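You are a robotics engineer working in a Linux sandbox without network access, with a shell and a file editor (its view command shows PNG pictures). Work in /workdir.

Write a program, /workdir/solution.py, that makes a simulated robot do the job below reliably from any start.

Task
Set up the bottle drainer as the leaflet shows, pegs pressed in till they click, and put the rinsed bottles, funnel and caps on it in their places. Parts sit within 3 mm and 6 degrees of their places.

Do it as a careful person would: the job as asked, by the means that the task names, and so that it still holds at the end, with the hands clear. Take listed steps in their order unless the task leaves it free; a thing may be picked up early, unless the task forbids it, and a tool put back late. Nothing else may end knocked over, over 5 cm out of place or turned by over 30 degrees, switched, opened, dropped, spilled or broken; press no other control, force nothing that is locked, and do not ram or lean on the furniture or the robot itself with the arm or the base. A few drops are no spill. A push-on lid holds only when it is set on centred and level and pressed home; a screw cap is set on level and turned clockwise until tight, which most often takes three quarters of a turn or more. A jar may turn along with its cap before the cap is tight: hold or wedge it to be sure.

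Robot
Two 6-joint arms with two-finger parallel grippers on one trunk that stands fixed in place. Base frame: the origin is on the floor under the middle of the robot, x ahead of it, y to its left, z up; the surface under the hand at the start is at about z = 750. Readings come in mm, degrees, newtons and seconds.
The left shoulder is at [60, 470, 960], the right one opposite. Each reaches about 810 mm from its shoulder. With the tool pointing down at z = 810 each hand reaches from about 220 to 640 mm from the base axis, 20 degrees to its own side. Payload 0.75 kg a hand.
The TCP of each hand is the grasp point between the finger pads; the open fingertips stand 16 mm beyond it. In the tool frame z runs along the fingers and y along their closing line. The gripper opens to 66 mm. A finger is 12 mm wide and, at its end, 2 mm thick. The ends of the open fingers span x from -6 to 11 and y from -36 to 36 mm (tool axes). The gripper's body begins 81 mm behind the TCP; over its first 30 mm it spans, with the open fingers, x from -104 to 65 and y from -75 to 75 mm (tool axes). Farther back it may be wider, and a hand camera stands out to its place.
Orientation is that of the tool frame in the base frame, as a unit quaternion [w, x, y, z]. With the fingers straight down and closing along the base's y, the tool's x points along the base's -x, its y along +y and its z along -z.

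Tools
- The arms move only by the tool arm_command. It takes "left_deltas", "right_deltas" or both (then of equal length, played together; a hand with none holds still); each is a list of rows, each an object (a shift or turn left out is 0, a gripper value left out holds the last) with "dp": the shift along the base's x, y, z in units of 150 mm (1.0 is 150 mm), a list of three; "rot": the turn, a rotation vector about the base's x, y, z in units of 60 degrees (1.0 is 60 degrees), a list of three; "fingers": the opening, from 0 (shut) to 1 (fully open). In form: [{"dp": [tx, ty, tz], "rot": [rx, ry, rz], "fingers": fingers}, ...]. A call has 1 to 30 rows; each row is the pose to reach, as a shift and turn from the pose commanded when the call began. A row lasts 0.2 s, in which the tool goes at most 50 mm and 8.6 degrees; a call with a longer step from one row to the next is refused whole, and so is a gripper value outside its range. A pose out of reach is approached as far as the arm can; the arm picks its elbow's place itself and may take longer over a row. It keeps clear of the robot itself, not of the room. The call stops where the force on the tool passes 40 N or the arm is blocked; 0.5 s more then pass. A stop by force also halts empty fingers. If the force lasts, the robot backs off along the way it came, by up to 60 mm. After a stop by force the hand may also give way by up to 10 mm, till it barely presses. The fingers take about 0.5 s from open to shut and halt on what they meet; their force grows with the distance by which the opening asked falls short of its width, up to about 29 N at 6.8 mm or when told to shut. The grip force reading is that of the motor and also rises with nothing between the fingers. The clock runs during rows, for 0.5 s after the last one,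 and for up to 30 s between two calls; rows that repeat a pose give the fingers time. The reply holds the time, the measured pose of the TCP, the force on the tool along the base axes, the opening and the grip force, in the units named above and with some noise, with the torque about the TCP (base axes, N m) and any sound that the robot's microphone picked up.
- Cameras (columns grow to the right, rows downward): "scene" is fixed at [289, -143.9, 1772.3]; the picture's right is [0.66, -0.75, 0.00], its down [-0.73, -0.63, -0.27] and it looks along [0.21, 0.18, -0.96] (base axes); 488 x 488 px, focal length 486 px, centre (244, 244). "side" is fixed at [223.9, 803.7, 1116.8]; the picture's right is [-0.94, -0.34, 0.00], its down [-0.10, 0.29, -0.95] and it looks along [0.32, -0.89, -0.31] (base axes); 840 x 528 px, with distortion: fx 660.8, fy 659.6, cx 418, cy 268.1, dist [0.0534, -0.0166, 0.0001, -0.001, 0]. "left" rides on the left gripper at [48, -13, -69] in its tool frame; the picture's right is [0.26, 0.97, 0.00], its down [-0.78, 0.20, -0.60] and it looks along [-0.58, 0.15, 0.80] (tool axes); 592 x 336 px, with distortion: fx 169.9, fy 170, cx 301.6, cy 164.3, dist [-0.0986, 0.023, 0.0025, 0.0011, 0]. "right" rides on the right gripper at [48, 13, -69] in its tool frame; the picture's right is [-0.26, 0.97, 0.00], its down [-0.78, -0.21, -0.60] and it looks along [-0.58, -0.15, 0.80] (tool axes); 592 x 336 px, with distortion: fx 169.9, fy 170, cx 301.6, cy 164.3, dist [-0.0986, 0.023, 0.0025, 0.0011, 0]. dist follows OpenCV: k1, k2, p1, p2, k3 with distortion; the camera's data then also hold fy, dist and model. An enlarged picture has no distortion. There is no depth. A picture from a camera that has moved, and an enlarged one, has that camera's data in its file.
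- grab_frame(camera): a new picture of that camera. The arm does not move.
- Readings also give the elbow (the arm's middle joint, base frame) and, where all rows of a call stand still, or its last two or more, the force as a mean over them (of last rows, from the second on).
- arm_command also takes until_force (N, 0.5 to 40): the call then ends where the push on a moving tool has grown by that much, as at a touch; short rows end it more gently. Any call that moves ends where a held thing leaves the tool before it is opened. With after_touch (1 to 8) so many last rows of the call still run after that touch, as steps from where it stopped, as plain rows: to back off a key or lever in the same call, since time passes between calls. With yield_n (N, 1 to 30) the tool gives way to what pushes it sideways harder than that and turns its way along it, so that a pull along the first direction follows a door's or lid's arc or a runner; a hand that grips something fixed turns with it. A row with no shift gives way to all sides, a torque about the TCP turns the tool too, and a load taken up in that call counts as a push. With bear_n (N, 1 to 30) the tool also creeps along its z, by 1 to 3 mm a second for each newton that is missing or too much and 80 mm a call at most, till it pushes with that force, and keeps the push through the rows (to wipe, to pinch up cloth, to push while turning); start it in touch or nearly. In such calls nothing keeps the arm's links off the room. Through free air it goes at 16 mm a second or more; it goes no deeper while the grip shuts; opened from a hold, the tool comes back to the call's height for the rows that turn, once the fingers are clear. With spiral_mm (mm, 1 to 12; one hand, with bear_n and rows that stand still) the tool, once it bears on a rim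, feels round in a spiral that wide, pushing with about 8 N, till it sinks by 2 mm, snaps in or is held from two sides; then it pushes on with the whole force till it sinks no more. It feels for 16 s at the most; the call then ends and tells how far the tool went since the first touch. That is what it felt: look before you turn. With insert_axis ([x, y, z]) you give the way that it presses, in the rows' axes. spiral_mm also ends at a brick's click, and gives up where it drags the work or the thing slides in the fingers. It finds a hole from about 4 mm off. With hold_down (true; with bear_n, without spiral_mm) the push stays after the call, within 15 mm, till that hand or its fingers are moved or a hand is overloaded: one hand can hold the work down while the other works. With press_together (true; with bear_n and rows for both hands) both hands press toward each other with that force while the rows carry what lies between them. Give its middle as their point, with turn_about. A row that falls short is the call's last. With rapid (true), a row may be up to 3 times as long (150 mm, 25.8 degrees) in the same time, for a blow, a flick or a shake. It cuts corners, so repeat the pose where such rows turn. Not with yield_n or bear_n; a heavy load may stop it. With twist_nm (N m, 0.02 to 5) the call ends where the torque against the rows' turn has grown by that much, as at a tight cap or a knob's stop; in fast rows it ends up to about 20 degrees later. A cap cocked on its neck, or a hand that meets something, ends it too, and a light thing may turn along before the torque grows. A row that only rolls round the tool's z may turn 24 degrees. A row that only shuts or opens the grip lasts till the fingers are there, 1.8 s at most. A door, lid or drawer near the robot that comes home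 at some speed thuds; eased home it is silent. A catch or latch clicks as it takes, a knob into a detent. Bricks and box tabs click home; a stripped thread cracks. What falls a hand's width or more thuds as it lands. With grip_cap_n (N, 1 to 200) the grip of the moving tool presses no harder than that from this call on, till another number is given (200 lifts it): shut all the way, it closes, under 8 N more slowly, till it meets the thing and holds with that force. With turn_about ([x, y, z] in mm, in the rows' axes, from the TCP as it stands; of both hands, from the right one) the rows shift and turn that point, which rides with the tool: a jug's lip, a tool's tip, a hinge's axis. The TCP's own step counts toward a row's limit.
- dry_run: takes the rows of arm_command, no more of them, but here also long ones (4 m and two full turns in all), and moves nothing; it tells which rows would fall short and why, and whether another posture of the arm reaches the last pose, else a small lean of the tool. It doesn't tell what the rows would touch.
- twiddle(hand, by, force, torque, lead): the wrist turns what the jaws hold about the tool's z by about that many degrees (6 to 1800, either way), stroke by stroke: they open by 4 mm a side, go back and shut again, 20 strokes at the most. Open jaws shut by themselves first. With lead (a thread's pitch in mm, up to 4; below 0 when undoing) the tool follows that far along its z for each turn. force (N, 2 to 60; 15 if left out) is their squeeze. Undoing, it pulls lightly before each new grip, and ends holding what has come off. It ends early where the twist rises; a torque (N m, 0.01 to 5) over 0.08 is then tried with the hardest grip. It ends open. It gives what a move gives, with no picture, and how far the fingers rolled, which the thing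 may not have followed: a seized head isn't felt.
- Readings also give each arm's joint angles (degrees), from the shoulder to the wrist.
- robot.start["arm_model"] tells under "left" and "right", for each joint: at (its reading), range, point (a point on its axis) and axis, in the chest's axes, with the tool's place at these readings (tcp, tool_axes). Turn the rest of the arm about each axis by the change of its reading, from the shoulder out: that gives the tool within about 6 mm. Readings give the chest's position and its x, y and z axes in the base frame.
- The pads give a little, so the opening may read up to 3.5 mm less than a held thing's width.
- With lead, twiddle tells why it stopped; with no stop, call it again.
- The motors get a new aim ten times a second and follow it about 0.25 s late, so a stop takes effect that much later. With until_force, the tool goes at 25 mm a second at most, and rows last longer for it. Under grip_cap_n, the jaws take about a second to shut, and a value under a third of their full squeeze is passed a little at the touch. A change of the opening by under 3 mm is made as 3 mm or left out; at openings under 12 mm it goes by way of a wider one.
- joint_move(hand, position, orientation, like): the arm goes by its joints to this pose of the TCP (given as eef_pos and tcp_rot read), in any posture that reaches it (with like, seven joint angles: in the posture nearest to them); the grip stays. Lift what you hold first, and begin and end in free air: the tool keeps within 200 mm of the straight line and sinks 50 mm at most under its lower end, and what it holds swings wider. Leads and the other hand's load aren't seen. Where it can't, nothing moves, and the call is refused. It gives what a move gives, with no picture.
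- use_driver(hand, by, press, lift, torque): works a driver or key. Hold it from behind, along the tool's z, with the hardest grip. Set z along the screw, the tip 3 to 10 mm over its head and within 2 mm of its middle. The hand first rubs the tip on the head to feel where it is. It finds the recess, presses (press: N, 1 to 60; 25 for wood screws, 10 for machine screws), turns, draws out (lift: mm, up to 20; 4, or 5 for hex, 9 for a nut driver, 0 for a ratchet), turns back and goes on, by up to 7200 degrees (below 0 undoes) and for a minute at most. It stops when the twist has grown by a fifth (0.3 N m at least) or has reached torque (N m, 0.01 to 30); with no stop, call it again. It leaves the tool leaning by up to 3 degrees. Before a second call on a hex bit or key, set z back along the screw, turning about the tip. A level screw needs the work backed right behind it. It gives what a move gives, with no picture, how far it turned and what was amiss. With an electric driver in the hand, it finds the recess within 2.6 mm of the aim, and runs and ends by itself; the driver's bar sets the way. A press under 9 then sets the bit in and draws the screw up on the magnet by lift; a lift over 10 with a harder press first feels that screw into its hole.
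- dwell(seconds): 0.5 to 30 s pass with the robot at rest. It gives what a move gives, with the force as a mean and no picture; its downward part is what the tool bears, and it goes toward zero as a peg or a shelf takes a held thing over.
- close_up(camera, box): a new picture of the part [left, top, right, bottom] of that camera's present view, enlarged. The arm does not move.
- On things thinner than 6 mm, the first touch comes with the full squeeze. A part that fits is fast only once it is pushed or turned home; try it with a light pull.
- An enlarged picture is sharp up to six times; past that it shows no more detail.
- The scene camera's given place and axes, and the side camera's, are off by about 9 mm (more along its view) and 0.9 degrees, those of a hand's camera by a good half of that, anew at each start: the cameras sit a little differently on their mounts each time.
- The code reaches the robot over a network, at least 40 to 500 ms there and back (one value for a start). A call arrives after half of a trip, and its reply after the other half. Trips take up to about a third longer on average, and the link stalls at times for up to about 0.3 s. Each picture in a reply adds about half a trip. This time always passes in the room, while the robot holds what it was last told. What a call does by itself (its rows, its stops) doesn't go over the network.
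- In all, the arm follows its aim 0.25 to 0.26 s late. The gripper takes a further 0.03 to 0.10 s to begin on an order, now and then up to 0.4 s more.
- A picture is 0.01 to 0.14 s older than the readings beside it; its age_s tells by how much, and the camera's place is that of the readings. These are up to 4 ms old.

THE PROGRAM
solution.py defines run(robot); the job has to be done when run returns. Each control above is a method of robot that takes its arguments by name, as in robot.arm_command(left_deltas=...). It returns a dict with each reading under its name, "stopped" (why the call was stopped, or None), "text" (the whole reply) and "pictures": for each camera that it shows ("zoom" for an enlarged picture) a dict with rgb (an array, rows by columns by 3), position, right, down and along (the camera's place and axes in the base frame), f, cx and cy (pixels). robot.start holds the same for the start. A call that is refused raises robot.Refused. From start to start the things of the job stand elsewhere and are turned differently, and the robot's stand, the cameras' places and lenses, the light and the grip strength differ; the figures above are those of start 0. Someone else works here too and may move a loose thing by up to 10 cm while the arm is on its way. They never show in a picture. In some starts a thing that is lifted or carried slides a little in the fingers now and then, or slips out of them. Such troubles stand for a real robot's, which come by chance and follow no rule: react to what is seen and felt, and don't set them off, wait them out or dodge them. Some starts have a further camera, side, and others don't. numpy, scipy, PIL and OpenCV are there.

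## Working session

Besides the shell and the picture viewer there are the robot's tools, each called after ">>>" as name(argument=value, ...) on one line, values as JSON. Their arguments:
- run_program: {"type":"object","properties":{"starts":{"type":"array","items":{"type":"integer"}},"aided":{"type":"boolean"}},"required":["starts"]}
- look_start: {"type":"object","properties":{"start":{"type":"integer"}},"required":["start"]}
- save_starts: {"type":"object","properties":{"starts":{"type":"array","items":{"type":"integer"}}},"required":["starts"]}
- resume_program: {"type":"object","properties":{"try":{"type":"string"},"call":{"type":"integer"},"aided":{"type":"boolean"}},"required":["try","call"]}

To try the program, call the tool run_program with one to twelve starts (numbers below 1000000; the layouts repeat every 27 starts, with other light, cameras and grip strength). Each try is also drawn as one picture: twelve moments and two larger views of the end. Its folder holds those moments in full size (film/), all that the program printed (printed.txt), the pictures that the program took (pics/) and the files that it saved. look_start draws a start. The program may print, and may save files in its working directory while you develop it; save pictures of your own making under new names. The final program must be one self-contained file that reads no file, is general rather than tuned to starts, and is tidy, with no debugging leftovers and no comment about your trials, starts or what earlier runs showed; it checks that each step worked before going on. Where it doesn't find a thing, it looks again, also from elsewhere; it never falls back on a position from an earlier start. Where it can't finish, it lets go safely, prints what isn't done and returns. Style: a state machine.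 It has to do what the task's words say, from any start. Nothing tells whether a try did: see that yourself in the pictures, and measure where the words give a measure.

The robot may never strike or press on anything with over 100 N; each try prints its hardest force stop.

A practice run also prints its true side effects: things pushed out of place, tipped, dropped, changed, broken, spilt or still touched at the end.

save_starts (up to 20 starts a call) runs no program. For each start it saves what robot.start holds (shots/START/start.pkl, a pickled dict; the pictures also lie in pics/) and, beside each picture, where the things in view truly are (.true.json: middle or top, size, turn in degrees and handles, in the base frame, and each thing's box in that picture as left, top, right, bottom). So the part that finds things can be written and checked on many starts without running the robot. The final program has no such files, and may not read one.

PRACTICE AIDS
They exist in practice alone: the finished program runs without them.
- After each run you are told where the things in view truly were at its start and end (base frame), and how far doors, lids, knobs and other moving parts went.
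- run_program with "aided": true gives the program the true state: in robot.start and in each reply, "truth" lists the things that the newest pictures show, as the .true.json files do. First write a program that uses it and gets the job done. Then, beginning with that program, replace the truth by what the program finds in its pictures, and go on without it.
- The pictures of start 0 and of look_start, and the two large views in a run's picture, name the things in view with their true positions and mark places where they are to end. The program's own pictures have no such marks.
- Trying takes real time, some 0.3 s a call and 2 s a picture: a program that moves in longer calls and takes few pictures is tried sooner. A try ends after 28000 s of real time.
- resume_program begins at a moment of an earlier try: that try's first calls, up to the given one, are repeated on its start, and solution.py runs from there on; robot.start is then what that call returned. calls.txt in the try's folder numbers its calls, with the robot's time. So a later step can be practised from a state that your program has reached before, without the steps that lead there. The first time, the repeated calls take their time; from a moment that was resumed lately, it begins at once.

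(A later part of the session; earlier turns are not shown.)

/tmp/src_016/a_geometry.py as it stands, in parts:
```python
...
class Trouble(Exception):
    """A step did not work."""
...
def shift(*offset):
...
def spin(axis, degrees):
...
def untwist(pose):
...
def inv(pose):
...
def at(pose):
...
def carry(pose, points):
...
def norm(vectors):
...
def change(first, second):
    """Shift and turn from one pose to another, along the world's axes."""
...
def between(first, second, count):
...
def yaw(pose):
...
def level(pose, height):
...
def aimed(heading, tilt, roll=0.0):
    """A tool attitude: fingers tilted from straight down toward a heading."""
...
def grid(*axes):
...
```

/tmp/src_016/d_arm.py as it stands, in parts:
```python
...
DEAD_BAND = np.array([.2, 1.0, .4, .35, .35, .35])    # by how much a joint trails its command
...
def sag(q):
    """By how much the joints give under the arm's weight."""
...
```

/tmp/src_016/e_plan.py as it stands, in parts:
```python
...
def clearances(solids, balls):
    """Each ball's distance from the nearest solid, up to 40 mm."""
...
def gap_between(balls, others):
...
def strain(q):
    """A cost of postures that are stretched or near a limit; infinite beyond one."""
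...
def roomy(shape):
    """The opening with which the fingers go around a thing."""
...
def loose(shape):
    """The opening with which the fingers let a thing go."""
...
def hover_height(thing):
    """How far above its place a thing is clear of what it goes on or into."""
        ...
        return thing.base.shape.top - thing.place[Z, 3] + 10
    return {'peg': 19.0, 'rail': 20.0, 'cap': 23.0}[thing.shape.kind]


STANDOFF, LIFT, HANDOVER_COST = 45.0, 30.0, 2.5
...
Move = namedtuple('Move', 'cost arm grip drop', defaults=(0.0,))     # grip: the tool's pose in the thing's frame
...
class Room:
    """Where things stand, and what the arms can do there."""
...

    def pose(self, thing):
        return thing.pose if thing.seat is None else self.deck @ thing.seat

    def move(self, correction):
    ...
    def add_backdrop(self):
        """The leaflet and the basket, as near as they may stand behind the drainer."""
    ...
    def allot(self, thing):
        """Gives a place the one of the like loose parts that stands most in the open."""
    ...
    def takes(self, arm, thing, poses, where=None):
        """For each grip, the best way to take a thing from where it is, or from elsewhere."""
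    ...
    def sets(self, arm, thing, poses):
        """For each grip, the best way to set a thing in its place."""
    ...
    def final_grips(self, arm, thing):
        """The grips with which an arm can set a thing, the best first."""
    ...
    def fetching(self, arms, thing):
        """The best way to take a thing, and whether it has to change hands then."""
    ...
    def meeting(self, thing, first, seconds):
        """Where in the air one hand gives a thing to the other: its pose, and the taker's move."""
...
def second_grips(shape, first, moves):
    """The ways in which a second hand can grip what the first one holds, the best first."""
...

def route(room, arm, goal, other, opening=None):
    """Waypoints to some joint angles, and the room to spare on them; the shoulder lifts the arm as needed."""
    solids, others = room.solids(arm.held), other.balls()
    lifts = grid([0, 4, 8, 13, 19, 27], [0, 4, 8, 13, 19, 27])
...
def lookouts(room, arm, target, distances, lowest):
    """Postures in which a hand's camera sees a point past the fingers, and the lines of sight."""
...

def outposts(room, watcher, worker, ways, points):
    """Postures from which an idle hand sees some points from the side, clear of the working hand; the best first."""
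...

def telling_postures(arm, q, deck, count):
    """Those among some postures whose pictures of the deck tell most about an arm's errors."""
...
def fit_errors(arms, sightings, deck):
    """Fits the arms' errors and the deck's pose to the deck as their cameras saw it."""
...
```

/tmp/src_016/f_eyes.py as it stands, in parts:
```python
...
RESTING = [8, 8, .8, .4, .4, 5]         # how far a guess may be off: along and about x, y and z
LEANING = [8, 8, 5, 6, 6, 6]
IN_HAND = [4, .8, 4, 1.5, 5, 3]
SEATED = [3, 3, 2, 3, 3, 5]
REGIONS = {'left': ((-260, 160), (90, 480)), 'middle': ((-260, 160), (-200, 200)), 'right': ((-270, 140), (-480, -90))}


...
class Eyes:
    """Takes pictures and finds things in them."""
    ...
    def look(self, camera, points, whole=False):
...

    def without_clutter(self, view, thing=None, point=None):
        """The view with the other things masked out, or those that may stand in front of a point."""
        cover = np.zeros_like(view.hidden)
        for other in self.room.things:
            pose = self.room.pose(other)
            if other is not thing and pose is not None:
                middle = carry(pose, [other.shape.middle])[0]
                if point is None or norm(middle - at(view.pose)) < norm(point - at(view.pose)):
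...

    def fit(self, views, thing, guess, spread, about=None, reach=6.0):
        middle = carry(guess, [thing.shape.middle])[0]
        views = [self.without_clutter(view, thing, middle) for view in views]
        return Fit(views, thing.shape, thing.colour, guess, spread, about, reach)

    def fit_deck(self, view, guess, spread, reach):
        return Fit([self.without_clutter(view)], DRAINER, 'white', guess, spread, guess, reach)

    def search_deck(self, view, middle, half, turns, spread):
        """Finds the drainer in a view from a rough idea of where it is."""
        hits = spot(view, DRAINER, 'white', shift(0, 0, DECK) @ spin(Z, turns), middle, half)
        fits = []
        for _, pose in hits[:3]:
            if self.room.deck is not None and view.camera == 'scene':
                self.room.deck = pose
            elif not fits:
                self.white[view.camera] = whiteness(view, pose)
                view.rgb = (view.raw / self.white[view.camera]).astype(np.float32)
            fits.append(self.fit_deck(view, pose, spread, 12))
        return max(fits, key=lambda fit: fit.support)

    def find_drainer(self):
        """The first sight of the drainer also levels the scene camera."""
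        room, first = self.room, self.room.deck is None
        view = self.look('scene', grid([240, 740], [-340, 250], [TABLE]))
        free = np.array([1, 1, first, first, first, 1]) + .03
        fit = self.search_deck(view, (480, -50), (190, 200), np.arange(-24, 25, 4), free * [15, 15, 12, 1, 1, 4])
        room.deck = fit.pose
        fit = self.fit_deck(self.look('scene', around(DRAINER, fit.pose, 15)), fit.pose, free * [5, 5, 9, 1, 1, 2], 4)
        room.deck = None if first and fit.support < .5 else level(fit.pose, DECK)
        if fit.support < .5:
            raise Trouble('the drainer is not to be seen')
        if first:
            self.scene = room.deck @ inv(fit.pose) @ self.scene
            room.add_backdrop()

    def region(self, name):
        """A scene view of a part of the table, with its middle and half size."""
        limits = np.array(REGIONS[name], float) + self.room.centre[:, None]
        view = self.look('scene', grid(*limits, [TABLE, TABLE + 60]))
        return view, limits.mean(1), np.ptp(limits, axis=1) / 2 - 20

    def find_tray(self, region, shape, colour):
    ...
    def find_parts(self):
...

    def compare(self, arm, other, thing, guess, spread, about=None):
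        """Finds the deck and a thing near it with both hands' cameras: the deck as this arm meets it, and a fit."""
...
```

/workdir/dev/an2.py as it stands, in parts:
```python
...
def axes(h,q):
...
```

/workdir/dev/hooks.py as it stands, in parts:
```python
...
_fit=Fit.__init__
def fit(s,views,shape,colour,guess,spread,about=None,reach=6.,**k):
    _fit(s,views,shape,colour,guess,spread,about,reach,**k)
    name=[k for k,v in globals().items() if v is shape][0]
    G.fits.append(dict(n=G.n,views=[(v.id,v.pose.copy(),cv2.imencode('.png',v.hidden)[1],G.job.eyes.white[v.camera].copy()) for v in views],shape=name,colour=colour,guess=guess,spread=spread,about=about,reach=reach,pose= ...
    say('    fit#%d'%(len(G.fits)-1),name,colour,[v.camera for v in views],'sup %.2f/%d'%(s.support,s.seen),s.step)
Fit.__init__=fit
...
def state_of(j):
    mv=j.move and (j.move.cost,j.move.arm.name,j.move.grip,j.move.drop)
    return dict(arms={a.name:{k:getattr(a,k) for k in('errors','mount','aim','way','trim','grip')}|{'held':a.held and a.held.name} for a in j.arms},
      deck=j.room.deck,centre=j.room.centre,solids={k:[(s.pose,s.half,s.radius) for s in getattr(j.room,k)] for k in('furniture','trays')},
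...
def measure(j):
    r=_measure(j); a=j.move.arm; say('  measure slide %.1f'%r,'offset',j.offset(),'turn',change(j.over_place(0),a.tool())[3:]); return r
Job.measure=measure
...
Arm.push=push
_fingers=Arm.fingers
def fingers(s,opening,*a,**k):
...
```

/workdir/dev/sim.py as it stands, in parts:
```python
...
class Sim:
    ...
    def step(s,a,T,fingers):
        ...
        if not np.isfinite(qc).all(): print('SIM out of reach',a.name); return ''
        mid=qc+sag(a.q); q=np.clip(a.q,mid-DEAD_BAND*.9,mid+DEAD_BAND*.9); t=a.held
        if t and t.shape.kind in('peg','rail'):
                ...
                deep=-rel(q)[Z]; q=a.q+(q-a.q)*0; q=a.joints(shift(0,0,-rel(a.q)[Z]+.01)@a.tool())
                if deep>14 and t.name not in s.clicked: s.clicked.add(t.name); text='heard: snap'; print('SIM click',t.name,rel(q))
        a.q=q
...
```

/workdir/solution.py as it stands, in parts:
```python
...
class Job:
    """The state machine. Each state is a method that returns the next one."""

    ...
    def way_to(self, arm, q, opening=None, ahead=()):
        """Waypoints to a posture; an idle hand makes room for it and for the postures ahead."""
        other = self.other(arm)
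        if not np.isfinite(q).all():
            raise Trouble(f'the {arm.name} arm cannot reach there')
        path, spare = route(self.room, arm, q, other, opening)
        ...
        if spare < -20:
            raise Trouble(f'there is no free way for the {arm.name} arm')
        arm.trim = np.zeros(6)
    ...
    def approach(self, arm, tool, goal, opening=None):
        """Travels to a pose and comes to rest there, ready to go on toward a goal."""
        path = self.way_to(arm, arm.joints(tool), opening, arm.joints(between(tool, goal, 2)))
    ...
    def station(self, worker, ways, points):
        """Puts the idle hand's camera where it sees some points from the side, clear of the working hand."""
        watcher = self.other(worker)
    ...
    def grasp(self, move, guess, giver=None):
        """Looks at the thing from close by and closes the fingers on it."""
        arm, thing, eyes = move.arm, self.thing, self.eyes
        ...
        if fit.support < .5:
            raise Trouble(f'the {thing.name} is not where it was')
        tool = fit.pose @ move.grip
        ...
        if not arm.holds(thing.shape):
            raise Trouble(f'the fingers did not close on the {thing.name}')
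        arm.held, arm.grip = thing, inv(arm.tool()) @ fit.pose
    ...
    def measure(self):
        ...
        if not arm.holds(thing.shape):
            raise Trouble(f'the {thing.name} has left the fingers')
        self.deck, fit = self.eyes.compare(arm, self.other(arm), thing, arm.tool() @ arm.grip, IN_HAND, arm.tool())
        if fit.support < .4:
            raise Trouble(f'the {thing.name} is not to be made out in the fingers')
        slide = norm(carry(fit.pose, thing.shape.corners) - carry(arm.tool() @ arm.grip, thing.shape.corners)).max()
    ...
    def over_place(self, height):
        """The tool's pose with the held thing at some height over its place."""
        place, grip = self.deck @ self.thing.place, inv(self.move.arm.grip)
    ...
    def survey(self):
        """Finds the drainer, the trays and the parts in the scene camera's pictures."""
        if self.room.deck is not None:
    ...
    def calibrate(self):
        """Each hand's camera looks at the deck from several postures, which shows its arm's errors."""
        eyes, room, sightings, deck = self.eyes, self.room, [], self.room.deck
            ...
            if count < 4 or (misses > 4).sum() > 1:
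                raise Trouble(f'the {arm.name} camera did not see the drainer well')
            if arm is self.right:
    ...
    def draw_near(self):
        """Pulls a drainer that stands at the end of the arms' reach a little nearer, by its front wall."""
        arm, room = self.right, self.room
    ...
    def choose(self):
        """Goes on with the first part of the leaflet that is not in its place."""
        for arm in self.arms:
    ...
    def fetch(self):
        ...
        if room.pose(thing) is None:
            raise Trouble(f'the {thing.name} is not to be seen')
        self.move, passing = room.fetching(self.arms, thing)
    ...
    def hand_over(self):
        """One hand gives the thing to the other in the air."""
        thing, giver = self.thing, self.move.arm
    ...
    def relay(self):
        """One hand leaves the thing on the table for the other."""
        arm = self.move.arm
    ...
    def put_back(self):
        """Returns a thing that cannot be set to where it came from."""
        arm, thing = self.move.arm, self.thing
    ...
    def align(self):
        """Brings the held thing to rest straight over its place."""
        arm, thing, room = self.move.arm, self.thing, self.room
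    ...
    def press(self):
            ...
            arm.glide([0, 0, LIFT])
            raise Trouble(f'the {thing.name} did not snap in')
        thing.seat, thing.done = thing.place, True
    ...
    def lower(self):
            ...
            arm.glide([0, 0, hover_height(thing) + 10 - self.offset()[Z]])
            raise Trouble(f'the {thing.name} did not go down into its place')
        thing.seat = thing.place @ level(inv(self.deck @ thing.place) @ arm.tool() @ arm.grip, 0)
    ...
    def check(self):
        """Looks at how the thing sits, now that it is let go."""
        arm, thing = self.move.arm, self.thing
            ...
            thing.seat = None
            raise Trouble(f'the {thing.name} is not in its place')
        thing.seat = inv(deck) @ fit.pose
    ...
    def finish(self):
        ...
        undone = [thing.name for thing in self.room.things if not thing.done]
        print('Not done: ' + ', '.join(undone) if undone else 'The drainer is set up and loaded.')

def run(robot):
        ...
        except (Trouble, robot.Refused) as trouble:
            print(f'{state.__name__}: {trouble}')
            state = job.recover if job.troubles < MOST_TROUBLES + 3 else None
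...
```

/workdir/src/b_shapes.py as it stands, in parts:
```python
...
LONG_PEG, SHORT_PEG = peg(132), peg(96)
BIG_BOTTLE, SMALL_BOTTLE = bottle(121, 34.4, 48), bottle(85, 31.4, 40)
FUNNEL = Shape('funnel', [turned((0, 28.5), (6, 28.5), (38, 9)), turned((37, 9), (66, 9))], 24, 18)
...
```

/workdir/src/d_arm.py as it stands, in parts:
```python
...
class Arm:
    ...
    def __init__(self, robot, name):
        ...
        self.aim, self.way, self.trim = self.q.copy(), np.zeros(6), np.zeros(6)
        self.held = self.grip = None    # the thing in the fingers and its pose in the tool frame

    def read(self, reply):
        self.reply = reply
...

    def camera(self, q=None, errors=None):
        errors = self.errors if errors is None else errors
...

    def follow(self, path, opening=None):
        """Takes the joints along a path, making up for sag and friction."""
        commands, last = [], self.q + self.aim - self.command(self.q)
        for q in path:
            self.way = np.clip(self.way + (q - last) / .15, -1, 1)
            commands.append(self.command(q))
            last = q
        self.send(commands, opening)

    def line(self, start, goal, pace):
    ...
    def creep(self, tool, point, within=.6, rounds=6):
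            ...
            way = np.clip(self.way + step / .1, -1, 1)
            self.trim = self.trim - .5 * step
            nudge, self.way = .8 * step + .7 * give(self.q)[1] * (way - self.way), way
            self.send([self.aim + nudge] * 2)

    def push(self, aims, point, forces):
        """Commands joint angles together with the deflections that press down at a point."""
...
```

```bash
cd /workdir; python - <<'E'
p='src/d_arm.py'; s=open(p).read()
s=s.replace('''    def follow(self, path, opening=None):
        """Takes the joints along a path, making up for sag and friction."""
        commands, last = [], self.q + self.aim - self.command(self.q)
        for q in path:
            self.way = np.clip(self.way + (q - last) / .15, -1, 1)
            commands.append(self.command(q))
            last = q
        self.send(commands, opening)
''','''    def commands(self, path):
        """What takes the joints along a path, making up for sag and friction."""
        commands, last = [], self.q + self.aim - self.command(self.q)
        for q in path:
            self.way = np.clip(self.way + (q - last) / .15, -1, 1)
            commands.append(self.command(q))
            last = q
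        return np.array(commands)

    def follow(self, path, opening=None):
        self.send(self.commands(path), opening)
''')
s=s.replace('''            self.trim = self.trim - .5 * step
            nudge, self.way = .8 * step + .7 * give(self.q)[1] * (way - self.way), way
            self.send([self.aim + nudge] * 2)
''','''            nudge, self.way = .8 * step + .7 * give(self.q)[1] * (way - self.way), way
            self.send([self.aim + nudge] * 2)
        self.trim = self.trim + self.command(self.q) - self.aim
''')
open(p,'w').write(s)

p='src/b_shapes.py'; s=open(p).read()
s=s.replace("BIG_BOTTLE, SMALL_BOTTLE =","PEG_ROW = Shape('pegs', [turned((6, 4.6), (127.5, 4.6), (132, 2.7), y=y) for y in HOLES[:3, Y]], 2)\nBIG_BOTTLE, SMALL_BOTTLE =")
open(p,'w').write(s)

p='src/e_plan.py'; s=open(p).read()
s=s.replace("return {'peg': 19.0, 'rail': 20.0, 'cap': 23.0}[thing.shape.kind]","return {'peg': 17.0, 'rail': 14.0, 'cap': 20.0}[thing.shape.kind]")
a=s.index("def outposts("); b=s.index("def telling_postures(")
s=s[:a]+'''def in_sight(arm, q, points):
    """For each posture, the share of some points that a hand's camera has in its picture, clear of the fingers."""
    local = carry(inv(arm.camera(q)), points)
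    fingers = carry_balls(inv(arm.mount), hand_balls(arm.side, OPEN))
    fingers = fingers[fingers[:, Z] > 25]
    far = norm(fingers[:, :3])
    cosines = local / norm(local)[..., None] @ (fingers[:, :3] / far[:, None]).T
    hidden = (cosines > np.cos(np.arcsin(fingers[:, 3] / far) + .03)).any(-1)
    return ((np.abs(local[..., :2]) < local[..., Z:] * [1.4, .88]).all(-1) & ~hidden).mean(-1)


def outposts(room, worker, ways, points):
    """Postures, the best first, from which the idle hand sees the points that go with each of a worker's poses."""
    watcher, postures, every = worker.partner, worker.joints(ways), points.reshape(-1, 3)
    target = (at(room.deck) + 2 * every.mean(0)) / 3
    q, sight = lookouts(room, watcher, target, (300, 370, 440), 24)
    toward = target - at(watcher.camera())
    if 250 < norm(toward) < 480:
        q, sight = np.r_[[watcher.q], q], np.r_[[toward / norm(toward)], sight]
    own, far = every.mean(0) - at(worker.camera(postures[0])), np.abs(q - watcher.q).max(1)
    corners = carry(room.deck, grid([-98, 0, 98], [-128, 0, 128], [0]))
    cost = (strain(q) + 2.5 * (sight @ own / norm(own)) ** 2 + 6 * (sight[:, Z] + .6) ** 2
            + norm(at(watcher.camera(q)) - target) / 200 + np.minimum(far, 8 + far / 10) / 10
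            - 8 * in_sight(watcher, q, every) - 3 * in_sight(watcher, q, corners))
    q, cost = q[np.argsort(cost)[:600]], np.sort(cost)[:600]
    hands, lenses, solids = worker.balls(postures, load=False)[:, ::2], at(watcher.camera(q)), room.solids()
    for hand, marks in zip(hands, points):
        lines = marks[:, None] + np.linspace(.08, .6, 14)[:, None] * (lenses[:, None] - marks)[:, :, None]
        lines = np.concatenate([lines, np.zeros(lines.shape[:-1] + (1,))], -1)
        blocked = np.minimum(clearances(solids, lines).min(-1), gap_between(lines, hand)) < 3
        cost += 5 * blocked.mean(1) / len(ways)
    q = q[np.argsort(cost)[:200]]
    return q[gap_between(watcher.balls(q, OPEN)[:, ::2], np.r_[hands.reshape(-1, 4), worker.balls()]) > 45]


'''+s[b:]
s=s.replace("def route(room, arm, goal, other, opening=None):","def route(room, arm, goal, opening=None):").replace("room.solids(arm.held), other.balls()","room.solids(arm.held), arm.partner.balls()")
open(p,'w').write(s)

p='src/f_eyes.py'; s=open(p).read()
s=s.replace('''            if other is not thing and pose is not None:
''','''            if pose is not None and (thing is None or other not in (thing, thing.base)):
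''')
s=s.replace('''    def fit(self, views, thing, guess, spread, about=None, reach=6.0):
        middle = carry(guess, [thing.shape.middle])[0]
        views = [self.without_clutter(view, thing, middle) for view in views]
        return Fit(views, thing.shape, thing.colour, guess, spread, about, reach)
''','''    def fit(self, views, thing, guess, spread, reach=6.0, play=(.01, .01)):
        """Fits a thing; where a hand holds it, spread is along that tool's axes."""
        middle, about, squeeze = carry(guess, [thing.shape.middle])[0], None, np.eye(4)
        for arm in self.arms.values():
            if arm.held is thing:
                about, squeeze = arm.tool(), arm.squeeze(thing.shape, guess)
        views = [self.without_clutter(view, thing, middle) for view in views]
        return Fit(views, thing.shape, thing.colour, guess, spread, about, reach, play, squeeze)
''')
a=s.index("    def search_deck("); b=s.index("    def region(")
s=s[:a]+'''    def search_deck(self, view, middle, half, turns, spread):
        """Finds the drainer in a view from a rough idea of where it is."""
        hits = spot(view, DRAINER, 'white', shift(0, 0, DECK) @ spin(Z, turns), middle, half)
        if not any(thing.seat is not None for thing in self.room.things):
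            self.white[view.camera] = whiteness(view, hits[0][1])
            view.rgb = (view.raw / self.white[view.camera]).astype(np.float32)
        return max((self.fit_deck(view, pose, spread, 12) for _, pose in hits[:3]), key=lambda fit: fit.support)

    def find_drainer(self):
        """Whether the scene camera finds the drainer; its first sight also levels that camera."""
        room, first = self.room, self.room.deck is None
        view = self.look('scene', grid([240, 740], [-340, 250], [TABLE]))
        free = np.array([1, 1, first, first, first, 1]) + .03
        turns = np.arange(-24, 25, 4) + (0 if first else yaw(room.deck))
        fit = self.search_deck(view, (480, -50), (190, 200), turns, free * [15, 15, 12, 1, 1, 4])
        fit = self.fit_deck(self.look('scene', around(DRAINER, fit.pose, 15)), fit.pose, free * [5, 5, 9, 1, 1, 2], 4)
        if fit.support < .7 or fit.seen < 80:
            return False
        room.deck = level(fit.pose, DECK)
        if first:
            self.scene = room.deck @ inv(fit.pose) @ self.scene
            room.add_backdrop()
        return True

    def sight_pegs(self):
        """Trues the scene camera's direction on the long pegs, which stand upright."""
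        view = self.look('scene', around(DRAINER, self.room.deck, 30))
        for _ in range(2):
            row = self.fit_deck(view, self.room.deck, FLAT, 4).pose @ shift(HOLES[1])
            fit = Fit([view], PEG_ROW, 'teal', row, [.1, .1, .1, .6, .6, .02], row, 3)
            if fit.support > .6 and fit.seen > 100:
                view.pose = self.scene = row @ inv(fit.pose) @ self.scene

'''+s[b:]
s=s.replace("""SEATED = [3, 3, 2, 3, 3, 5]
""","""SEATED = [3, 3, 2, 3, 3, 5]
FLAT, ASKEW = [3, 3, .5, .03, .03, 1], [3, 3, 1.5, .3, .3, 1]       # the deck, in the scene's and a hand's camera
""")
s=s.replace('''    def without_clutter(self, view, thing=None, point=None):
        """The view with the other things masked out, or those that may stand in front of a point."""
        cover = np.zeros_like(view.hidden)
        for other in self.room.things:
            pose = self.room.pose(other)
''','''    def without_clutter(self, view, thing=None, point=None, deck=None):
        """The view with the other things masked out, or those that may stand in front of a point."""
        cover = np.zeros_like(view.hidden)
        for other in self.room.things:
            pose = self.room.pose(other, deck)
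''')
s=s.replace("return Fit([self.without_clutter(view)], DRAINER,","return Fit([self.without_clutter(view, deck=guess)], DRAINER,")
a=s.index("    def compare(")
s=s[:a]+'''    def onto_deck(self, views, shape, pose):
        """Those views that show the deck beside a thing, shifted so that they agree on where it is."""
        room, agreed = self.room, []
        for view in views:
            doubt = FLAT if view.camera == 'scene' else ASKEW
            fit = self.fit_deck(view.masked(view.silhouette(shape, pose), 15), room.deck, doubt, 6)
            if fit.seen > 60 and fit.support > .75:
                room.deck = room.deck if agreed else level(fit.pose, DECK)
                view.pose = room.deck @ inv(fit.pose) @ view.pose
                agreed.append(view)
        if not agreed:
            raise Trouble('the drainer is not where it was')
        return agreed

    def compare(self, arm, thing, guess, spread):
        """Fits a thing near the deck with three cameras, and finds by how much the arm is out there."""
        room = self.room
        points = np.r_[around(DRAINER, room.deck, 0), around(thing.shape, guess, 5)]
        own = self.look(arm.name, points, whole=True)
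        others = [self.look(camera, points) for camera in ('scene', arm.partner.name)]
        others = self.onto_deck(others, thing.shape, inv(arm.bias) @ guess)
        fit = self.fit_deck(own.masked(own.silhouette(thing.shape, guess), 15), arm.bias @ room.deck,
                            [2, 2, 1.5, .25, .25, .3], 3)
        sure = fit.support > .65 and fit.seen > 40
        bias = fit.pose @ inv(room.deck) if sure else arm.bias
        for view in others:
            view.pose = bias @ view.pose
        fit = self.fit([own] + others, thing, guess, spread, play=(.5, .15) if sure and fit.seen > 80 else (3, .7))
        if fit.support > .5:
            arm.bias = fit.pose @ inv(fit.far) @ bias
        return fit
'''
open(p,'w').write(s)

p='src/e_plan.py'; s=open(p).read()
s=s.replace('''    def pose(self, thing):
        return thing.pose if thing.seat is None else self.deck @ thing.seat
''','''    def pose(self, thing, deck=None):
        return thing.pose if thing.seat is None else (self.deck if deck is None else deck) @ thing.seat
''')
open(p,'w').write(s)
p='src/d_arm.py'; s=open(p).read()
s=s.replace("""        self.held = self.grip = None    # the thing in the fingers and its pose in the tool frame
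""","""        self.held = self.grip = None    # the thing in the fingers and its pose in the tool frame
        self.bias = np.eye(4)           # takes a pose in the room to where this arm meets it, near its posture
""")
open(p,'w').write(s)
E
```

```text
(no output)
```

```bash
cd /workdir; python - <<'E'
p='src/f_eyes.py'; s=open(p).read()
s=s.replace("def fit(self, views, thing, guess, spread, reach=6.0, play=(.01, .01)):","def fit(self, views, thing, guess, spread, reach=6.0, play=(.01, .01), deck=None):")
s=s.replace("views = [self.without_clutter(view, thing, middle) for view in views]","views = [self.without_clutter(view, thing, middle, deck) for view in views]")
s=s.replace("""        fit = self.fit([own] + others, thing, guess, spread, play=(.5, .15) if sure and fit.seen > 80 else (3, .7))
""","""        play = (.5, .15) if sure and fit.seen > 80 else ARMS_APART
        fit = self.fit([own] + others, thing, guess, spread, play=play, deck=bias @ room.deck)
""")
s=s.replace("FLAT, ASKEW =","ARMS_APART = (3, .7)                    # by how much the two arms may disagree\nFLAT, ASKEW =")
open(p,'w').write(s)
E
cat > src/g_job.py <<'E'
# ---------------------------------------------------------------- the job

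DOWN = np.array([0, 0, -12.0])
MOST_TRIES, MOST_TROUBLES = 8, 40
GENTLY = 14                             # N, the grip on soft things
WELL_SET, TOLERANCE = (2.2, 4), (3, 6)  # mm and degrees


class Job:
    """The state machine. Each state is a method that returns the next one."""

    def __init__(self, robot):
        self.arms = self.right, self.left = Arm(robot, 'right'), Arm(robot, 'left')
        self.right.partner, self.left.partner = self.left, self.right
        self.room = Room(leaflet())
        self.eyes = Eyes(robot, self.arms, self.room)
        self.thing = self.move = None
        self.calibrated = self.sighted = False
        self.troubles = self.reviews = 0

    # ---- what the states have in common

    def parking(self, arm):
        return arm.joints(shift(250, 590 * arm.side, 1090) @ aimed(0, 0))

    def way_to(self, arm, q, opening=None, ahead=()):
        """Waypoints to a posture; an idle hand makes room for it and for the postures ahead."""
        other = arm.partner
        if not np.isfinite(q).all():
            raise Trouble(f'the {arm.name} arm cannot reach there')
        path, spare = route(self.room, arm, q, opening)
        near = min(gap_between(arm.balls(posture), other.balls()) for posture in (q, *ahead))
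        if (spare < 0 or near < 30) and not other.held and np.abs(other.q - self.parking(other)).max() > 5:
            other.follow(route(self.room, other, self.parking(other))[0] + [self.parking(other)])
            path, spare = route(self.room, arm, q, opening)
        if spare < -20:
            raise Trouble(f'there is no free way for the {arm.name} arm')
        arm.trim, arm.bias = np.zeros(6), np.eye(4)
        return path

    def travel(self, arm, q, opening=None):
        if np.abs(q - arm.q).max() > 4:
            arm.follow(self.way_to(arm, q, opening) + [q], opening)

    def approach(self, arm, tool, goal, opening=None):
        """Travels to a pose and comes to rest there, ready to go on toward a goal."""
        path = self.way_to(arm, arm.joints(tool), opening, arm.joints(between(tool, goal, 2)))
        onward = at(goal) - at(tool)
        arm.settle(tool, 15 * onward / norm(onward), rounds=1, path=path, opening=opening)

    def station(self, worker, ways, points):
        """Puts the idle hand's camera where it sees some points from the side, clear of the working hand."""
        watcher = worker.partner
        for q in outposts(self.room, worker, ways, points)[:8]:
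            if np.abs(q - watcher.q).max() < 4:
                return
            path, spare = route(self.room, watcher, q, OPEN)
            if spare >= 0:
                return watcher.follow(path + [q] * 3, OPEN)
        watcher.follow(route(self.room, watcher, self.parking(watcher))[0] + [self.parking(watcher)])

    def grasp(self, move, guess, giver=None):
        """Looks at the thing from close by and closes the fingers on it."""
        arm, thing, eyes = move.arm, self.thing, self.eyes
        tool = guess @ move.grip
        self.approach(arm, tool @ shift(0, 0, -STANDOFF * (2 if giver else 1)), tool, roomy(thing.shape))
        if giver:
            arm.steer(giver.load() @ move.grip @ shift(0, 0, -STANDOFF), 10)
            views = [eyes.look(hand.name, around(thing.shape, giver.load(), 12)) for hand in (giver, arm)]
            fit = eyes.fit(views, thing, giver.load(), IN_HAND, 8, ARMS_APART)
        else:
            views = [eyes.look(arm.name, around(thing.shape, guess, 12))]
            fit = eyes.fit(views, thing, guess, RESTING)
            fit = fit if fit.support > .6 else eyes.fit(views, thing, guess, LEANING, 9)
        if fit.support < .5:
            raise Trouble(f'the {thing.name} is not where it was')
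        tool = fit.far @ move.grip
        arm.steer(tool @ shift(0, 0, -30))
        arm.steer(tool)
        self.close_on(arm, fit.far, move.grip)

    def close_on(self, arm, pose, grip):
        """Closes the fingers, which brings the thing to the middle between them."""
        thing = self.thing
        arm.close(GENTLY if thing.shape.soft else 200)
        if not arm.holds(thing.shape):
            raise Trouble(f'the fingers did not close on the {thing.name}')
        arm.held, arm.grip = thing, inv(arm.tool()) @ pose
        arm.grip[Y, 3] -= at(arm.grip @ shift(0, 0, at(grip @ shift(1.5, 0, 6))[Z]))[Y]

    def release(self, arm, distance=STANDOFF):
        arm.open(loose(arm.held.shape), rows=2)
        arm.held = None
        arm.glide(-distance * arm.tool()[:3, Z])

    def place(self):
        """The pose that the thing is to have, as the working arm meets it."""
        return self.move.arm.bias @ self.room.deck @ self.thing.place

    def over_place(self, height):
        """The tool's pose with the held thing at some height over its place."""
        grip, turns = inv(self.move.arm.grip), self.thing.shape.turns
        turn = turns[np.argmin(norm(untwist(turns @ grip @ inv(self.move.grip))[:, 3:]))]
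        return shift(0, 0, height) @ self.place() @ turn @ grip

    def offset(self, mark=0.0):
        """Where a point on the held thing's axis is, from where it belongs."""
        return at(inv(self.place() @ shift(0, 0, mark)) @ self.move.arm.load() @ shift(0, 0, mark))

    def measure(self):
        """Finds where the deck is and how the thing sits in the fingers; tells by how much it has slid."""
        arm, thing = self.move.arm, self.thing
        if not arm.holds(thing.shape):
            raise Trouble(f'the {thing.name} has left the fingers')
        fit = self.eyes.compare(arm, thing, arm.load(), IN_HAND)
        if fit.support < .5:
            raise Trouble(f'the {thing.name} is not to be made out in the fingers')
        slide = norm(carry(fit.pose, thing.shape.corners) - carry(arm.load(), thing.shape.corners)).max()
        arm.grip = inv(arm.tool()) @ fit.pose
        return slide

    def centre(self, height, mark, within):
        """Brings a point on the held thing's axis over its place, till the pictures confirm it."""
        arm = self.move.arm
        for leeway in (1, 1, 1.3, 1.6, 2):
            miss = change(arm.tool(), self.over_place(height))
            if norm(miss[:3]) > 3.5 or norm(miss[3:]) > 1.2:
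                arm.steer(self.over_place(height), 4)
            arm.creep(self.over_place(height), at(arm.grip @ shift(0, 0, mark)), .6 * within)
            if self.measure() < 2.5 * leeway and norm(self.offset(mark)[:2]) < within * leeway:
                return
        raise Trouble(f'the {self.thing.name} does not come to rest over its place')

    # ---- the states

    def start(self):
        for arm in self.arms:
            arm.rest_at(arm.q - [0, 12, 0, 0, 0, 0])
            arm.follow([self.parking(arm) - [0, 12, 0, 0, 0, 0], self.parking(arm)], OPEN)
        return self.survey

    def survey(self):
        """Finds the drainer, the trays and the parts in the scene camera's pictures."""
        if self.room.deck is not None:
            for arm in self.arms:
                self.travel(arm, self.parking(arm))
        if not self.eyes.find_drainer():
            raise Trouble('the drainer is not to be seen')
        self.eyes.find_parts()
        return self.choose if self.calibrated else self.calibrate

    def calibrate(self):
        """Each hand's camera looks at the deck from several postures, which shows its arm's errors."""
        eyes, room, sightings, deck = self.eyes, self.room, [], self.room.deck
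        for arm in self.arms:
            q, _ = lookouts(room, arm, at(deck), (230, 290, 360), 42)
            count = 0
            for posture in telling_postures(arm, q, deck, 6):
                arm.follow(self.way_to(arm, posture) + [posture] * 3, OPEN)
                doubt = 18 if count > 1 else 45
                view = eyes.look(arm.name, around(DRAINER, deck, doubt))
                fit = eyes.search_deck(view, at(deck), (doubt + 10,) * 2, yaw(deck) + np.arange(-8, 9, 4),
                                       [20, 20, 15, 4, 4, 5])
                if fit.support > .6:
                    doubts = inv(fit.information[:6, :6]) + np.diag([.3, .3, .3, .05, .05, .05]) ** 2
                    sightings.append((arm, arm.q, inv(view.pose) @ fit.pose, np.linalg.cholesky(inv(doubts)).T))
                    deck, misses = fit_errors(self.arms, sightings, deck)
                    count += 1
            if count < 4 or (misses > 4).sum() > 1:
                raise Trouble(f'the {arm.name} camera did not see the drainer well')
            if arm is self.right:
                self.travel(arm, self.parking(arm))
        correction = deck @ inv(room.deck)
        eyes.scene = correction @ eyes.scene
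        room.move(correction)
        self.calibrated = True
        return self.draw_near if room.deck[X, 3] > 550 else self.choose

    def draw_near(self):
        """Pulls a drainer that stands at the end of the arms' reach a little nearer, by its front wall."""
        arm, room = self.right, self.room
        tilts, rolls = grid([15, 22, 30, 38, 45], [0, 180]).T
        tools = shift(np.outer(8.5 * np.sin(np.radians(tilts)) - 5.5, [0, 0, 1])) @ aimed(90, tilts, rolls)
        tools = room.deck @ shift(-93, 0, 0) @ tools @ shift(-1.5, 0, -16)
        tool = tools[np.argmin(strain(arm.joints(shift(0, 0, LIFT) @ tools)) + tilts / 100)]
        self.approach(arm, shift(0, 0, LIFT) @ tool, tool, 26)
        arm.settle(shift(0, 0, LIFT) @ tool, DOWN)
        arm.steer(tool)
        arm.close()
        arm.glide(-44 * room.deck[:3, X], pace=4)
        arm.ease()
        arm.open(26)
        arm.glide([0, 0, LIFT])
        return self.survey

    def choose(self):
        """Goes on with the first part of the leaflet that is not in its place."""
        for arm in self.arms:
            if arm.held:
                self.thing, self.move = arm.held, Move(0, arm, inv(arm.grip))
                return self.align if arm.held.tries < MOST_TRIES else self.put_back
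        due = [thing for thing in self.room.things if not thing.done and thing.tries < MOST_TRIES
               and (thing.base is None or thing.base.done)]
        self.thing = due[0] if due else None
        if self.thing is None:
            return self.review
        if self.thing.shape.kind in ('funnel', 'bottle') and not self.sighted:
            return self.sight
        if self.thing.seat is None:
            self.room.allot(self.thing)
        return self.fetch

    def sight(self):
        """With the pegs in and still bare, they show the scene camera what is upright."""
        for arm in self.arms:
            self.travel(arm, self.parking(arm))
        self.eyes.sight_pegs()
        self.sighted = True
        return self.survey

    def fetch(self):
        thing, room = self.thing, self.room
        if room.pose(thing) is None:
            raise Trouble(f'the {thing.name} is not to be seen')
        self.move, passing = room.fetching(self.arms, thing)
        arm, lift = self.move.arm, LIFT if thing.seat is None else hover_height(thing) + 8
        self.grasp(self.move, room.pose(thing))
        thing.home, thing.pose, thing.seat, thing.slot = arm.load(), None, None, None
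        arm.glide([0, 0, lift])
        if not passing:
            return self.align
        return self.relay if thing.shape is FUNNEL else self.hand_over

    def hand_over(self):
        """One hand gives the thing to the other in the air."""
        thing, giver = self.thing, self.move.arm
        first = Move(0, giver, inv(giver.grip))
        finals = self.room.final_grips(giver.partner, thing)
        pose, second = self.room.meeting(thing, first, second_grips(thing.shape, first, finals)[:6] if finals else [])
        q = giver.joints(pose @ first.grip)
        giver.follow(self.way_to(giver, q) + [q] * 3)
        self.grasp(second, giver.load(), giver)
        self.move = second
        self.release(giver, 2 * STANDOFF)
        return self.align

    def relay(self):
        """One hand leaves the thing on the table for the other."""
        arm = self.move.arm
        self.put_down(self.room.relay(self.thing, Move(0, arm, inv(arm.grip)),
                                      self.room.final_grips(arm.partner, self.thing)))
        return self.fetch

    def put_down(self, tool):
        arm = self.move.arm
        self.approach(arm, shift(0, 0, LIFT) @ tool, tool)
        arm.settle(shift(0, 0, LIFT) @ tool, DOWN)
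        arm.steer(tool)
        self.thing.pose = arm.load()
        self.release(arm)

    def put_back(self):
        """Returns a thing that cannot be set to where it came from."""
        arm, thing = self.move.arm, self.thing
        move = self.room.takes(arm, thing, inv(arm.grip)[None], thing.home)[0]
        self.put_down(thing.home @ move.grip)
        return self.choose

    def align(self):
        """Brings the held thing to rest straight over its place."""
        arm, thing, room = self.move.arm, self.thing, self.room
        self.move, hover = room.sets(arm, thing, inv(arm.grip)[None])[0], hover_height(thing)
        if not np.isfinite(self.move.cost):
            return self.relay if thing.shape is FUNNEL else self.hand_over
        ways = np.array([self.over_place(height) for height in (hover + 12, hover / 2, self.move.drop)])
        self.approach(arm, ways[0], ways[-1])
        self.station(arm, ways, carry(ways @ arm.grip, np.outer(np.linspace(0, thing.shape.top, 4), [0, 0, 1])))
        self.measure()
        fits_in = thing.shape.kind in ('peg', 'rail')
        self.centre(hover, thing.shape.corners[:, Z].min(), 1.0 if fits_in else 2.0)
        return {'peg': self.press, 'rail': self.lay}.get(thing.shape.kind, self.lower)

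    def press(self):
        """Presses a peg home, till it is heard to snap in."""
        arm, thing = self.move.arm, self.thing
        arm.sounds, point = '', at(self.place())
        aims = arm.commands(arm.line(arm.tool(), self.over_place(4), 3))
        arm.push(np.r_[aims, aims[[-1] * 3]], point, [0] * len(aims) + [2, 3, 3])
        entered = self.offset()[Z] < 9.5
        for forces in ([6, 8, 10, 12, 12], [14, 16, 16], [18, 20, 22, 22]) if entered else ():
            if 'snap' not in arm.sounds:
                arm.push(aims[-1], point, forces)
        arm.ease()
        if 'snap' not in arm.sounds:
            raise Trouble(f'the {thing.name} did not snap in')
        thing.seat, thing.done = thing.place, True
        self.release(arm)
        return self.choose

    def lay(self):
        """Lets the rail down into its trough, and wiggles it in where it catches on the edge."""
        arm, thing, point = self.move.arm, self.thing, at(self.place())
        aims = arm.commands(arm.line(arm.tool(), self.over_place(0), 3))
        arm.push(np.r_[aims, aims[[-1] * 3]], point, [0] * len(aims) + [1, 2, 2])
        phase = np.linspace(0, 2 * np.pi, 17)[1:, None]
        wiggle = np.sin(phase * [2, 0, 1, 0, 0, 3]) * [.6, 0, .7, 0, 0, .9]
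        for size in (.7, 1.2):
            if self.offset()[Z] > 1.5:
                arm.push(aims[-1] + size * wiggle, point, [2] * len(wiggle))
        seated = self.offset()[Z] < 1.5
        arm.ease()
        if not seated:
            raise Trouble(f'the {thing.name} did not go down into its trough')
        return self.let_go

    def lower(self):
        """Brings a bottle, the funnel or a cap down over its peg or stud."""
        arm, thing = self.move.arm, self.thing
        hover, end = hover_height(thing), self.move.drop
        for height in (hover - 24, end + 40, end + 12) if thing.shape is not CAP else ():
            if end < height < self.offset()[Z] - 2:
                arm.steer(self.over_place(height))
                if thing.shape.kind == 'bottle' and height == hover - 24:
                    self.measure()
                if self.offset()[Z] > height + 7 or norm(self.offset()[:2]) > 7:
                    raise Trouble(f'the {thing.name} did not go down over its peg')
        return self.set_down

    def set_down(self):
        """The last millimetres: nothing guides a bottle or a cap, so it is centred by sight."""
        arm, thing, end = self.move.arm, self.thing, self.move.drop
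        if thing.shape is not FUNNEL:
            self.centre(3, thing.shape.top, 1.0)
        if self.offset()[Z] > end + 4:
            arm.steer(self.over_place(end + 1.5))
        if self.offset()[Z] > end + 7:
            raise Trouble(f'the {thing.name} did not go down into its place')
        return self.let_go

    def let_go(self):
        arm, thing = self.move.arm, self.thing
        thing.seat = thing.place @ level(inv(self.place()) @ arm.load(), 0)
        self.release(arm)
        return self.check

    def check(self):
        """Looks at how the thing sits, now that it is let go."""
        arm, thing, room = self.move.arm, self.thing, self.room
        fit = self.eyes.compare(arm, thing, arm.bias @ room.pose(thing), SEATED)
        if fit.support < .4:
            thing.seat = None
            raise Trouble(f'the {thing.name} is not in its place')
        thing.seat = inv(arm.bias @ room.deck) @ fit.pose
        thing.done = all(np.less(thing.miss(), WELL_SET if thing.shape.soft and thing.tries < 3 else TOLERANCE))
        thing.tries += not thing.done
        near = thing.shape.soft and thing.miss()[0] < 14 and thing.tries < MOST_TRIES
        return self.adjust if near and not thing.done else self.choose

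    def adjust(self):
        """Takes a bottle or cap that sits askew once more, without lifting it off its peg or stud."""
        arm, thing = self.move.arm, self.thing
        pose, grip = arm.bias @ self.room.pose(thing), inv(arm.grip)
        arm.steer(pose @ grip @ shift(0, 0, -28))
        arm.steer(pose @ grip)
        self.close_on(arm, pose, grip)
        thing.seat = None
        arm.glide([0, 0, 6], 3)
        self.measure()
        return self.set_down

    def review(self):
        return self.finish

    def recover(self):
        """After a step that failed: frees the hands, then looks anew."""
        self.troubles += 1
        if self.thing:
            self.thing.tries += 1
        for arm in self.arms:
            if arm.held and (not arm.holds(arm.held.shape) or arm.held is self.move.arm.held and arm is not self.move.arm):
                arm.held = None
            if not arm.held and arm.opening < OPEN - 3:
                arm.open(min(OPEN, arm.opening + 16))
                arm.glide(-STANDOFF * arm.tool()[:3, Z])
        if self.troubles >= MOST_TROUBLES:
            return self.finish
        for arm in self.arms:
            if arm.held:
                self.thing, self.move = arm.held, Move(0, arm, inv(arm.grip))
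                found, offset = self.eyes.find_drainer(), self.offset()
                if norm(offset[:2]) < 60 and offset[Z] < hover_height(self.thing) + 10:
                    arm.glide([0, 0, hover_height(self.thing) + 15 - offset[Z]])
                return self.choose if found else self.survey
        if self.room.deck is not None:
            self.eyes.find_drainer()
        return self.survey

    def finish(self):
        for arm in self.arms:
            self.travel(arm, self.parking(arm))
        undone = [thing.name for thing in self.room.things if not thing.done]
        print('Not done: ' + ', '.join(undone) if undone else 'The drainer is set up and loaded.')


def run(robot):
    job = Job(robot)
    state = job.start
    while state:
        try:
            state = state()
        except (Trouble, robot.Refused) as trouble:
            print(f'{state.__name__}: {trouble}')
            state = job.recover if job.troubles < MOST_TROUBLES + 3 else None
E
python - <<'E'
p='/workdir/src/d_arm.py'; s=open(p).read()
s=s.replace('''    def camera(self, q=None''','''    def load(self):
        """The pose of the held thing."""
        return self.tool() @ self.grip

    def camera(self, q=None''')
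open(p,'w').write(s)
p='/workdir/dev/hooks.py'; s=open(p).read()
s=s.replace("def fit(s,views,shape,colour,guess,spread,about=None,reach=6.,**k):\n    _fit(s,views,shape,colour,guess,spread,about,reach,**k)","def fit(s,views,shape,colour,guess,spread,about=None,reach=6.,play=(.01,.01),squeeze=np.eye(4)):\n    _fit(s,views,shape,colour,guess,spread,about,reach,play,squeeze)")
s=s.replace("reach=reach,pose=s.pose,","reach=reach,play=play,squeeze=squeeze,far=s.far,pose=s.pose,")
s=s.replace("'sup %.2f/%d'%(s.support,s.seen),s.step)","'sup %.2f/%d'%(s.support,s.seen),s.step[:6].round(1),s.step[6:].round(1) if play[0]>.1 else '')")
s=s.replace("'way','trim','grip')","'way','trim','grip','bias')")
a=s.index("_fingers=Arm.fingers")
s=s[:a]+'''_close=Arm.close
def close(s,*a,**k):
    _close(s,*a,**k); say('    gripped',s.name,s.opening,'N',s.reply[s.name+'_finger_force'])
Arm.close=close
_creep=Arm.creep
def creep(s,tool,point,*a,**k):
    n=G.n; e=lambda:change(tool@shift(point),s.tool()@shift(point)); e0=e(); _creep(s,tool,point,*a,**k); say('    creep',G.n-n,e0[:3].round(1),'->',e().round(1))
Arm.creep=creep
'''
s=s.replace("'offset',j.offset(),'turn',change(j.over_place(0),a.tool())[3:]);","'offset',j.offset().round(1),'top',j.offset(j.thing.shape.top)[:2].round(1),'turn',change(j.over_place(0),a.tool())[3:].round(1),'bias',change(a.load(),a.bias@a.load()).round(1));")
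s=s.replace("most=8","most=12")
open(p,'w').write(s)
p='/workdir/dev/sim.py'; s=open(p).read()
s=s.replace("mid=qc+sag(a.q); q=np.clip(a.q,mid-DEAD_BAND*.9,mid+DEAD_BAND*.9)","sg,bd=give(a.q); mid=qc+sg; q=np.clip(a.q,mid-bd*.9,mid+bd*.9)")
s=s.replace("if deep>14 and t.name","if deep>14 and t.shape.kind=='peg' and t.name")
open(p,'w').write(s)
E
cd dev; python build.py hooks.py all.py; (LOUD=1 timeout 550 python sim.py 13 > /tmp/s13.txt 2>&1 &  LOUD=1 timeout 550 python sim.py 7 > /tmp/s7.txt 2>&1; wait); grep "SIM\|TROUBLE\|SUMM\|Error" /tmp/s13.txt | cut -c1-200 | head -70; tail -3 /tmp/s7.txt | cut -c1-600
```

```text
1822 lines
SIM grasp left long peg [ 1.02 -1.83 47.86]
SIM click left long peg [ 0.29 -0.29  0.01]
SIM set left long peg [ 0.29 -0.29  0.01] yaw 60.0 tilt 0.0
SIM grasp middle long peg [ 1.48 -0.41 48.44]
SIM click middle long peg [ 0.53 -0.43  0.01]
SIM set middle long peg [ 0.53 -0.43  0.01] yaw 120.0 tilt 0.4
SIM grasp right long peg [ 1.   -1.14 36.17]
SIM click right long peg [-1.01 -1.11  0.01]
SIM set right long peg [-1.01 -1.11  0.01] yaw 45.0 tilt 0.4
SIM grasp cap rail [-0.25  0.2  26.69]
SIM set cap rail [-0.59  0.2   0.01] yaw 0.0 tilt 0.2
SIM grasp left short peg [ 1.   -0.89 48.27]
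SIM click left short peg [-0.14  0.31  0.01]
SIM set left short peg [-0.14  0.31  0.01] yaw 75.2 tilt 0.1
SIM grasp middle short peg [ 0.69 -1.23 36.29]
SIM click middle short peg [-0.19  0.02  0.01]
SIM set middle short peg [-0.19  0.02  0.01] yaw 60.1 tilt 0.2
SIM grasp right short peg [ 0.67 -1.19 36.23]
SIM click right short peg [-1.55 -1.01  0.01]
SIM set right short peg [-1.55 -1.01  0.01] yaw 45.0 tilt 0.5
SIM grasp funnel [-0.91 -0.37 59.72]
SIM set funnel [ 1.05 -3.44 13.84] yaw -33.1 tilt 1.2
SIM grasp middle long peg [-2.69  1.55 59.52]
SIM grasp funnel [-0.38 -0.36 59.52]
SIM set funnel [1.43 0.38 2.93] yaw -33.3 tilt 0.6
SIM grasp green bottle [-0.8   0.07 76.06]
SIM grasp green bottle [  0.58   0.16 106.42]
SIM set green bottle [ 0.08 -1.27  1.47] yaw -2.0 tilt 0.7
SIM grasp pink bottle [-0.69  0.12 94.62]
SIM set pink bottle [-0.41 -0.3   3.47] yaw -178.6 tilt 0.4
SIM grasp purple bottle [-0.55 -0.23 70.84]
SIM set purple bottle [ 0.24 -0.19  3.35] yaw -178.0 tilt 0.3
SIM grasp orange bottle [-0.56 -0.23 70.74]
SIM set orange bottle [ 0.38 -0.52  3.44] yaw 178.6 tilt 0.1
SIM grasp yellow bottle [-0.61  0.05 36.32]
SIM grasp yellow bottle [ 0.7   0.13 70.4 ]
SIM set yellow bottle [-0.54 -1.79  3.42] yaw -2.5 tilt 1.3
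SIM grasp cap 1 [-0.06  0.71 13.42]
SIM set cap 1 [-0.22  0.02  2.73] yaw 135.0 tilt 0.8
SIM grasp cap 2 [-0.79  0.21 13.53]
SIM set cap 2 [0.03 0.07 3.06] yaw 45.0 tilt 0.7
SIM grasp cap 3 [ 0.12  0.49 13.69]
SIM set cap 3 [-0.27 -0.05  2.88] yaw 135.0 tilt 0.7
SIM grasp cap 4 [-0.02  0.31 13.75]
SIM set cap 4 [ 0.24 -0.14  3.17] yaw 119.9 tilt 1.0
SIM grasp cap 5 [ 0.3   0.24 13.7 ]
SIM set cap 5 [-0.7  -0.01  2.84] yaw 150.1 tilt 1.0
SUMMARY done 18/18; 221 redo funnel [4.   0.42]
SIM end: time 904 calls 563 cpu 87; unplaced ['middle long peg']
The drainer is set up and loaded.
SUMMARY done 18/18; 295 redo pink bottle [3.03 0.88] | 323 set_down pink bottle: the pink bottle does not come to rest over its place | 350 redo pink bottle [2.36 1.01] | 446 redo orange bottle [2.82 0.87] | 505 redo yellow bottle [2.28 3.14] | 531 redo yellow bottle [4.19 3.46] | 553 redo yellow bottle [3.45 1.68] | 578 redo yellow bottle [3.68 2.35] | 595 redo yellow bottle [3.35 1.9 ]
SIM end: time 1041 calls 743 cpu 101; unplaced ['left long peg', 'left short peg', 'right short peg']
```

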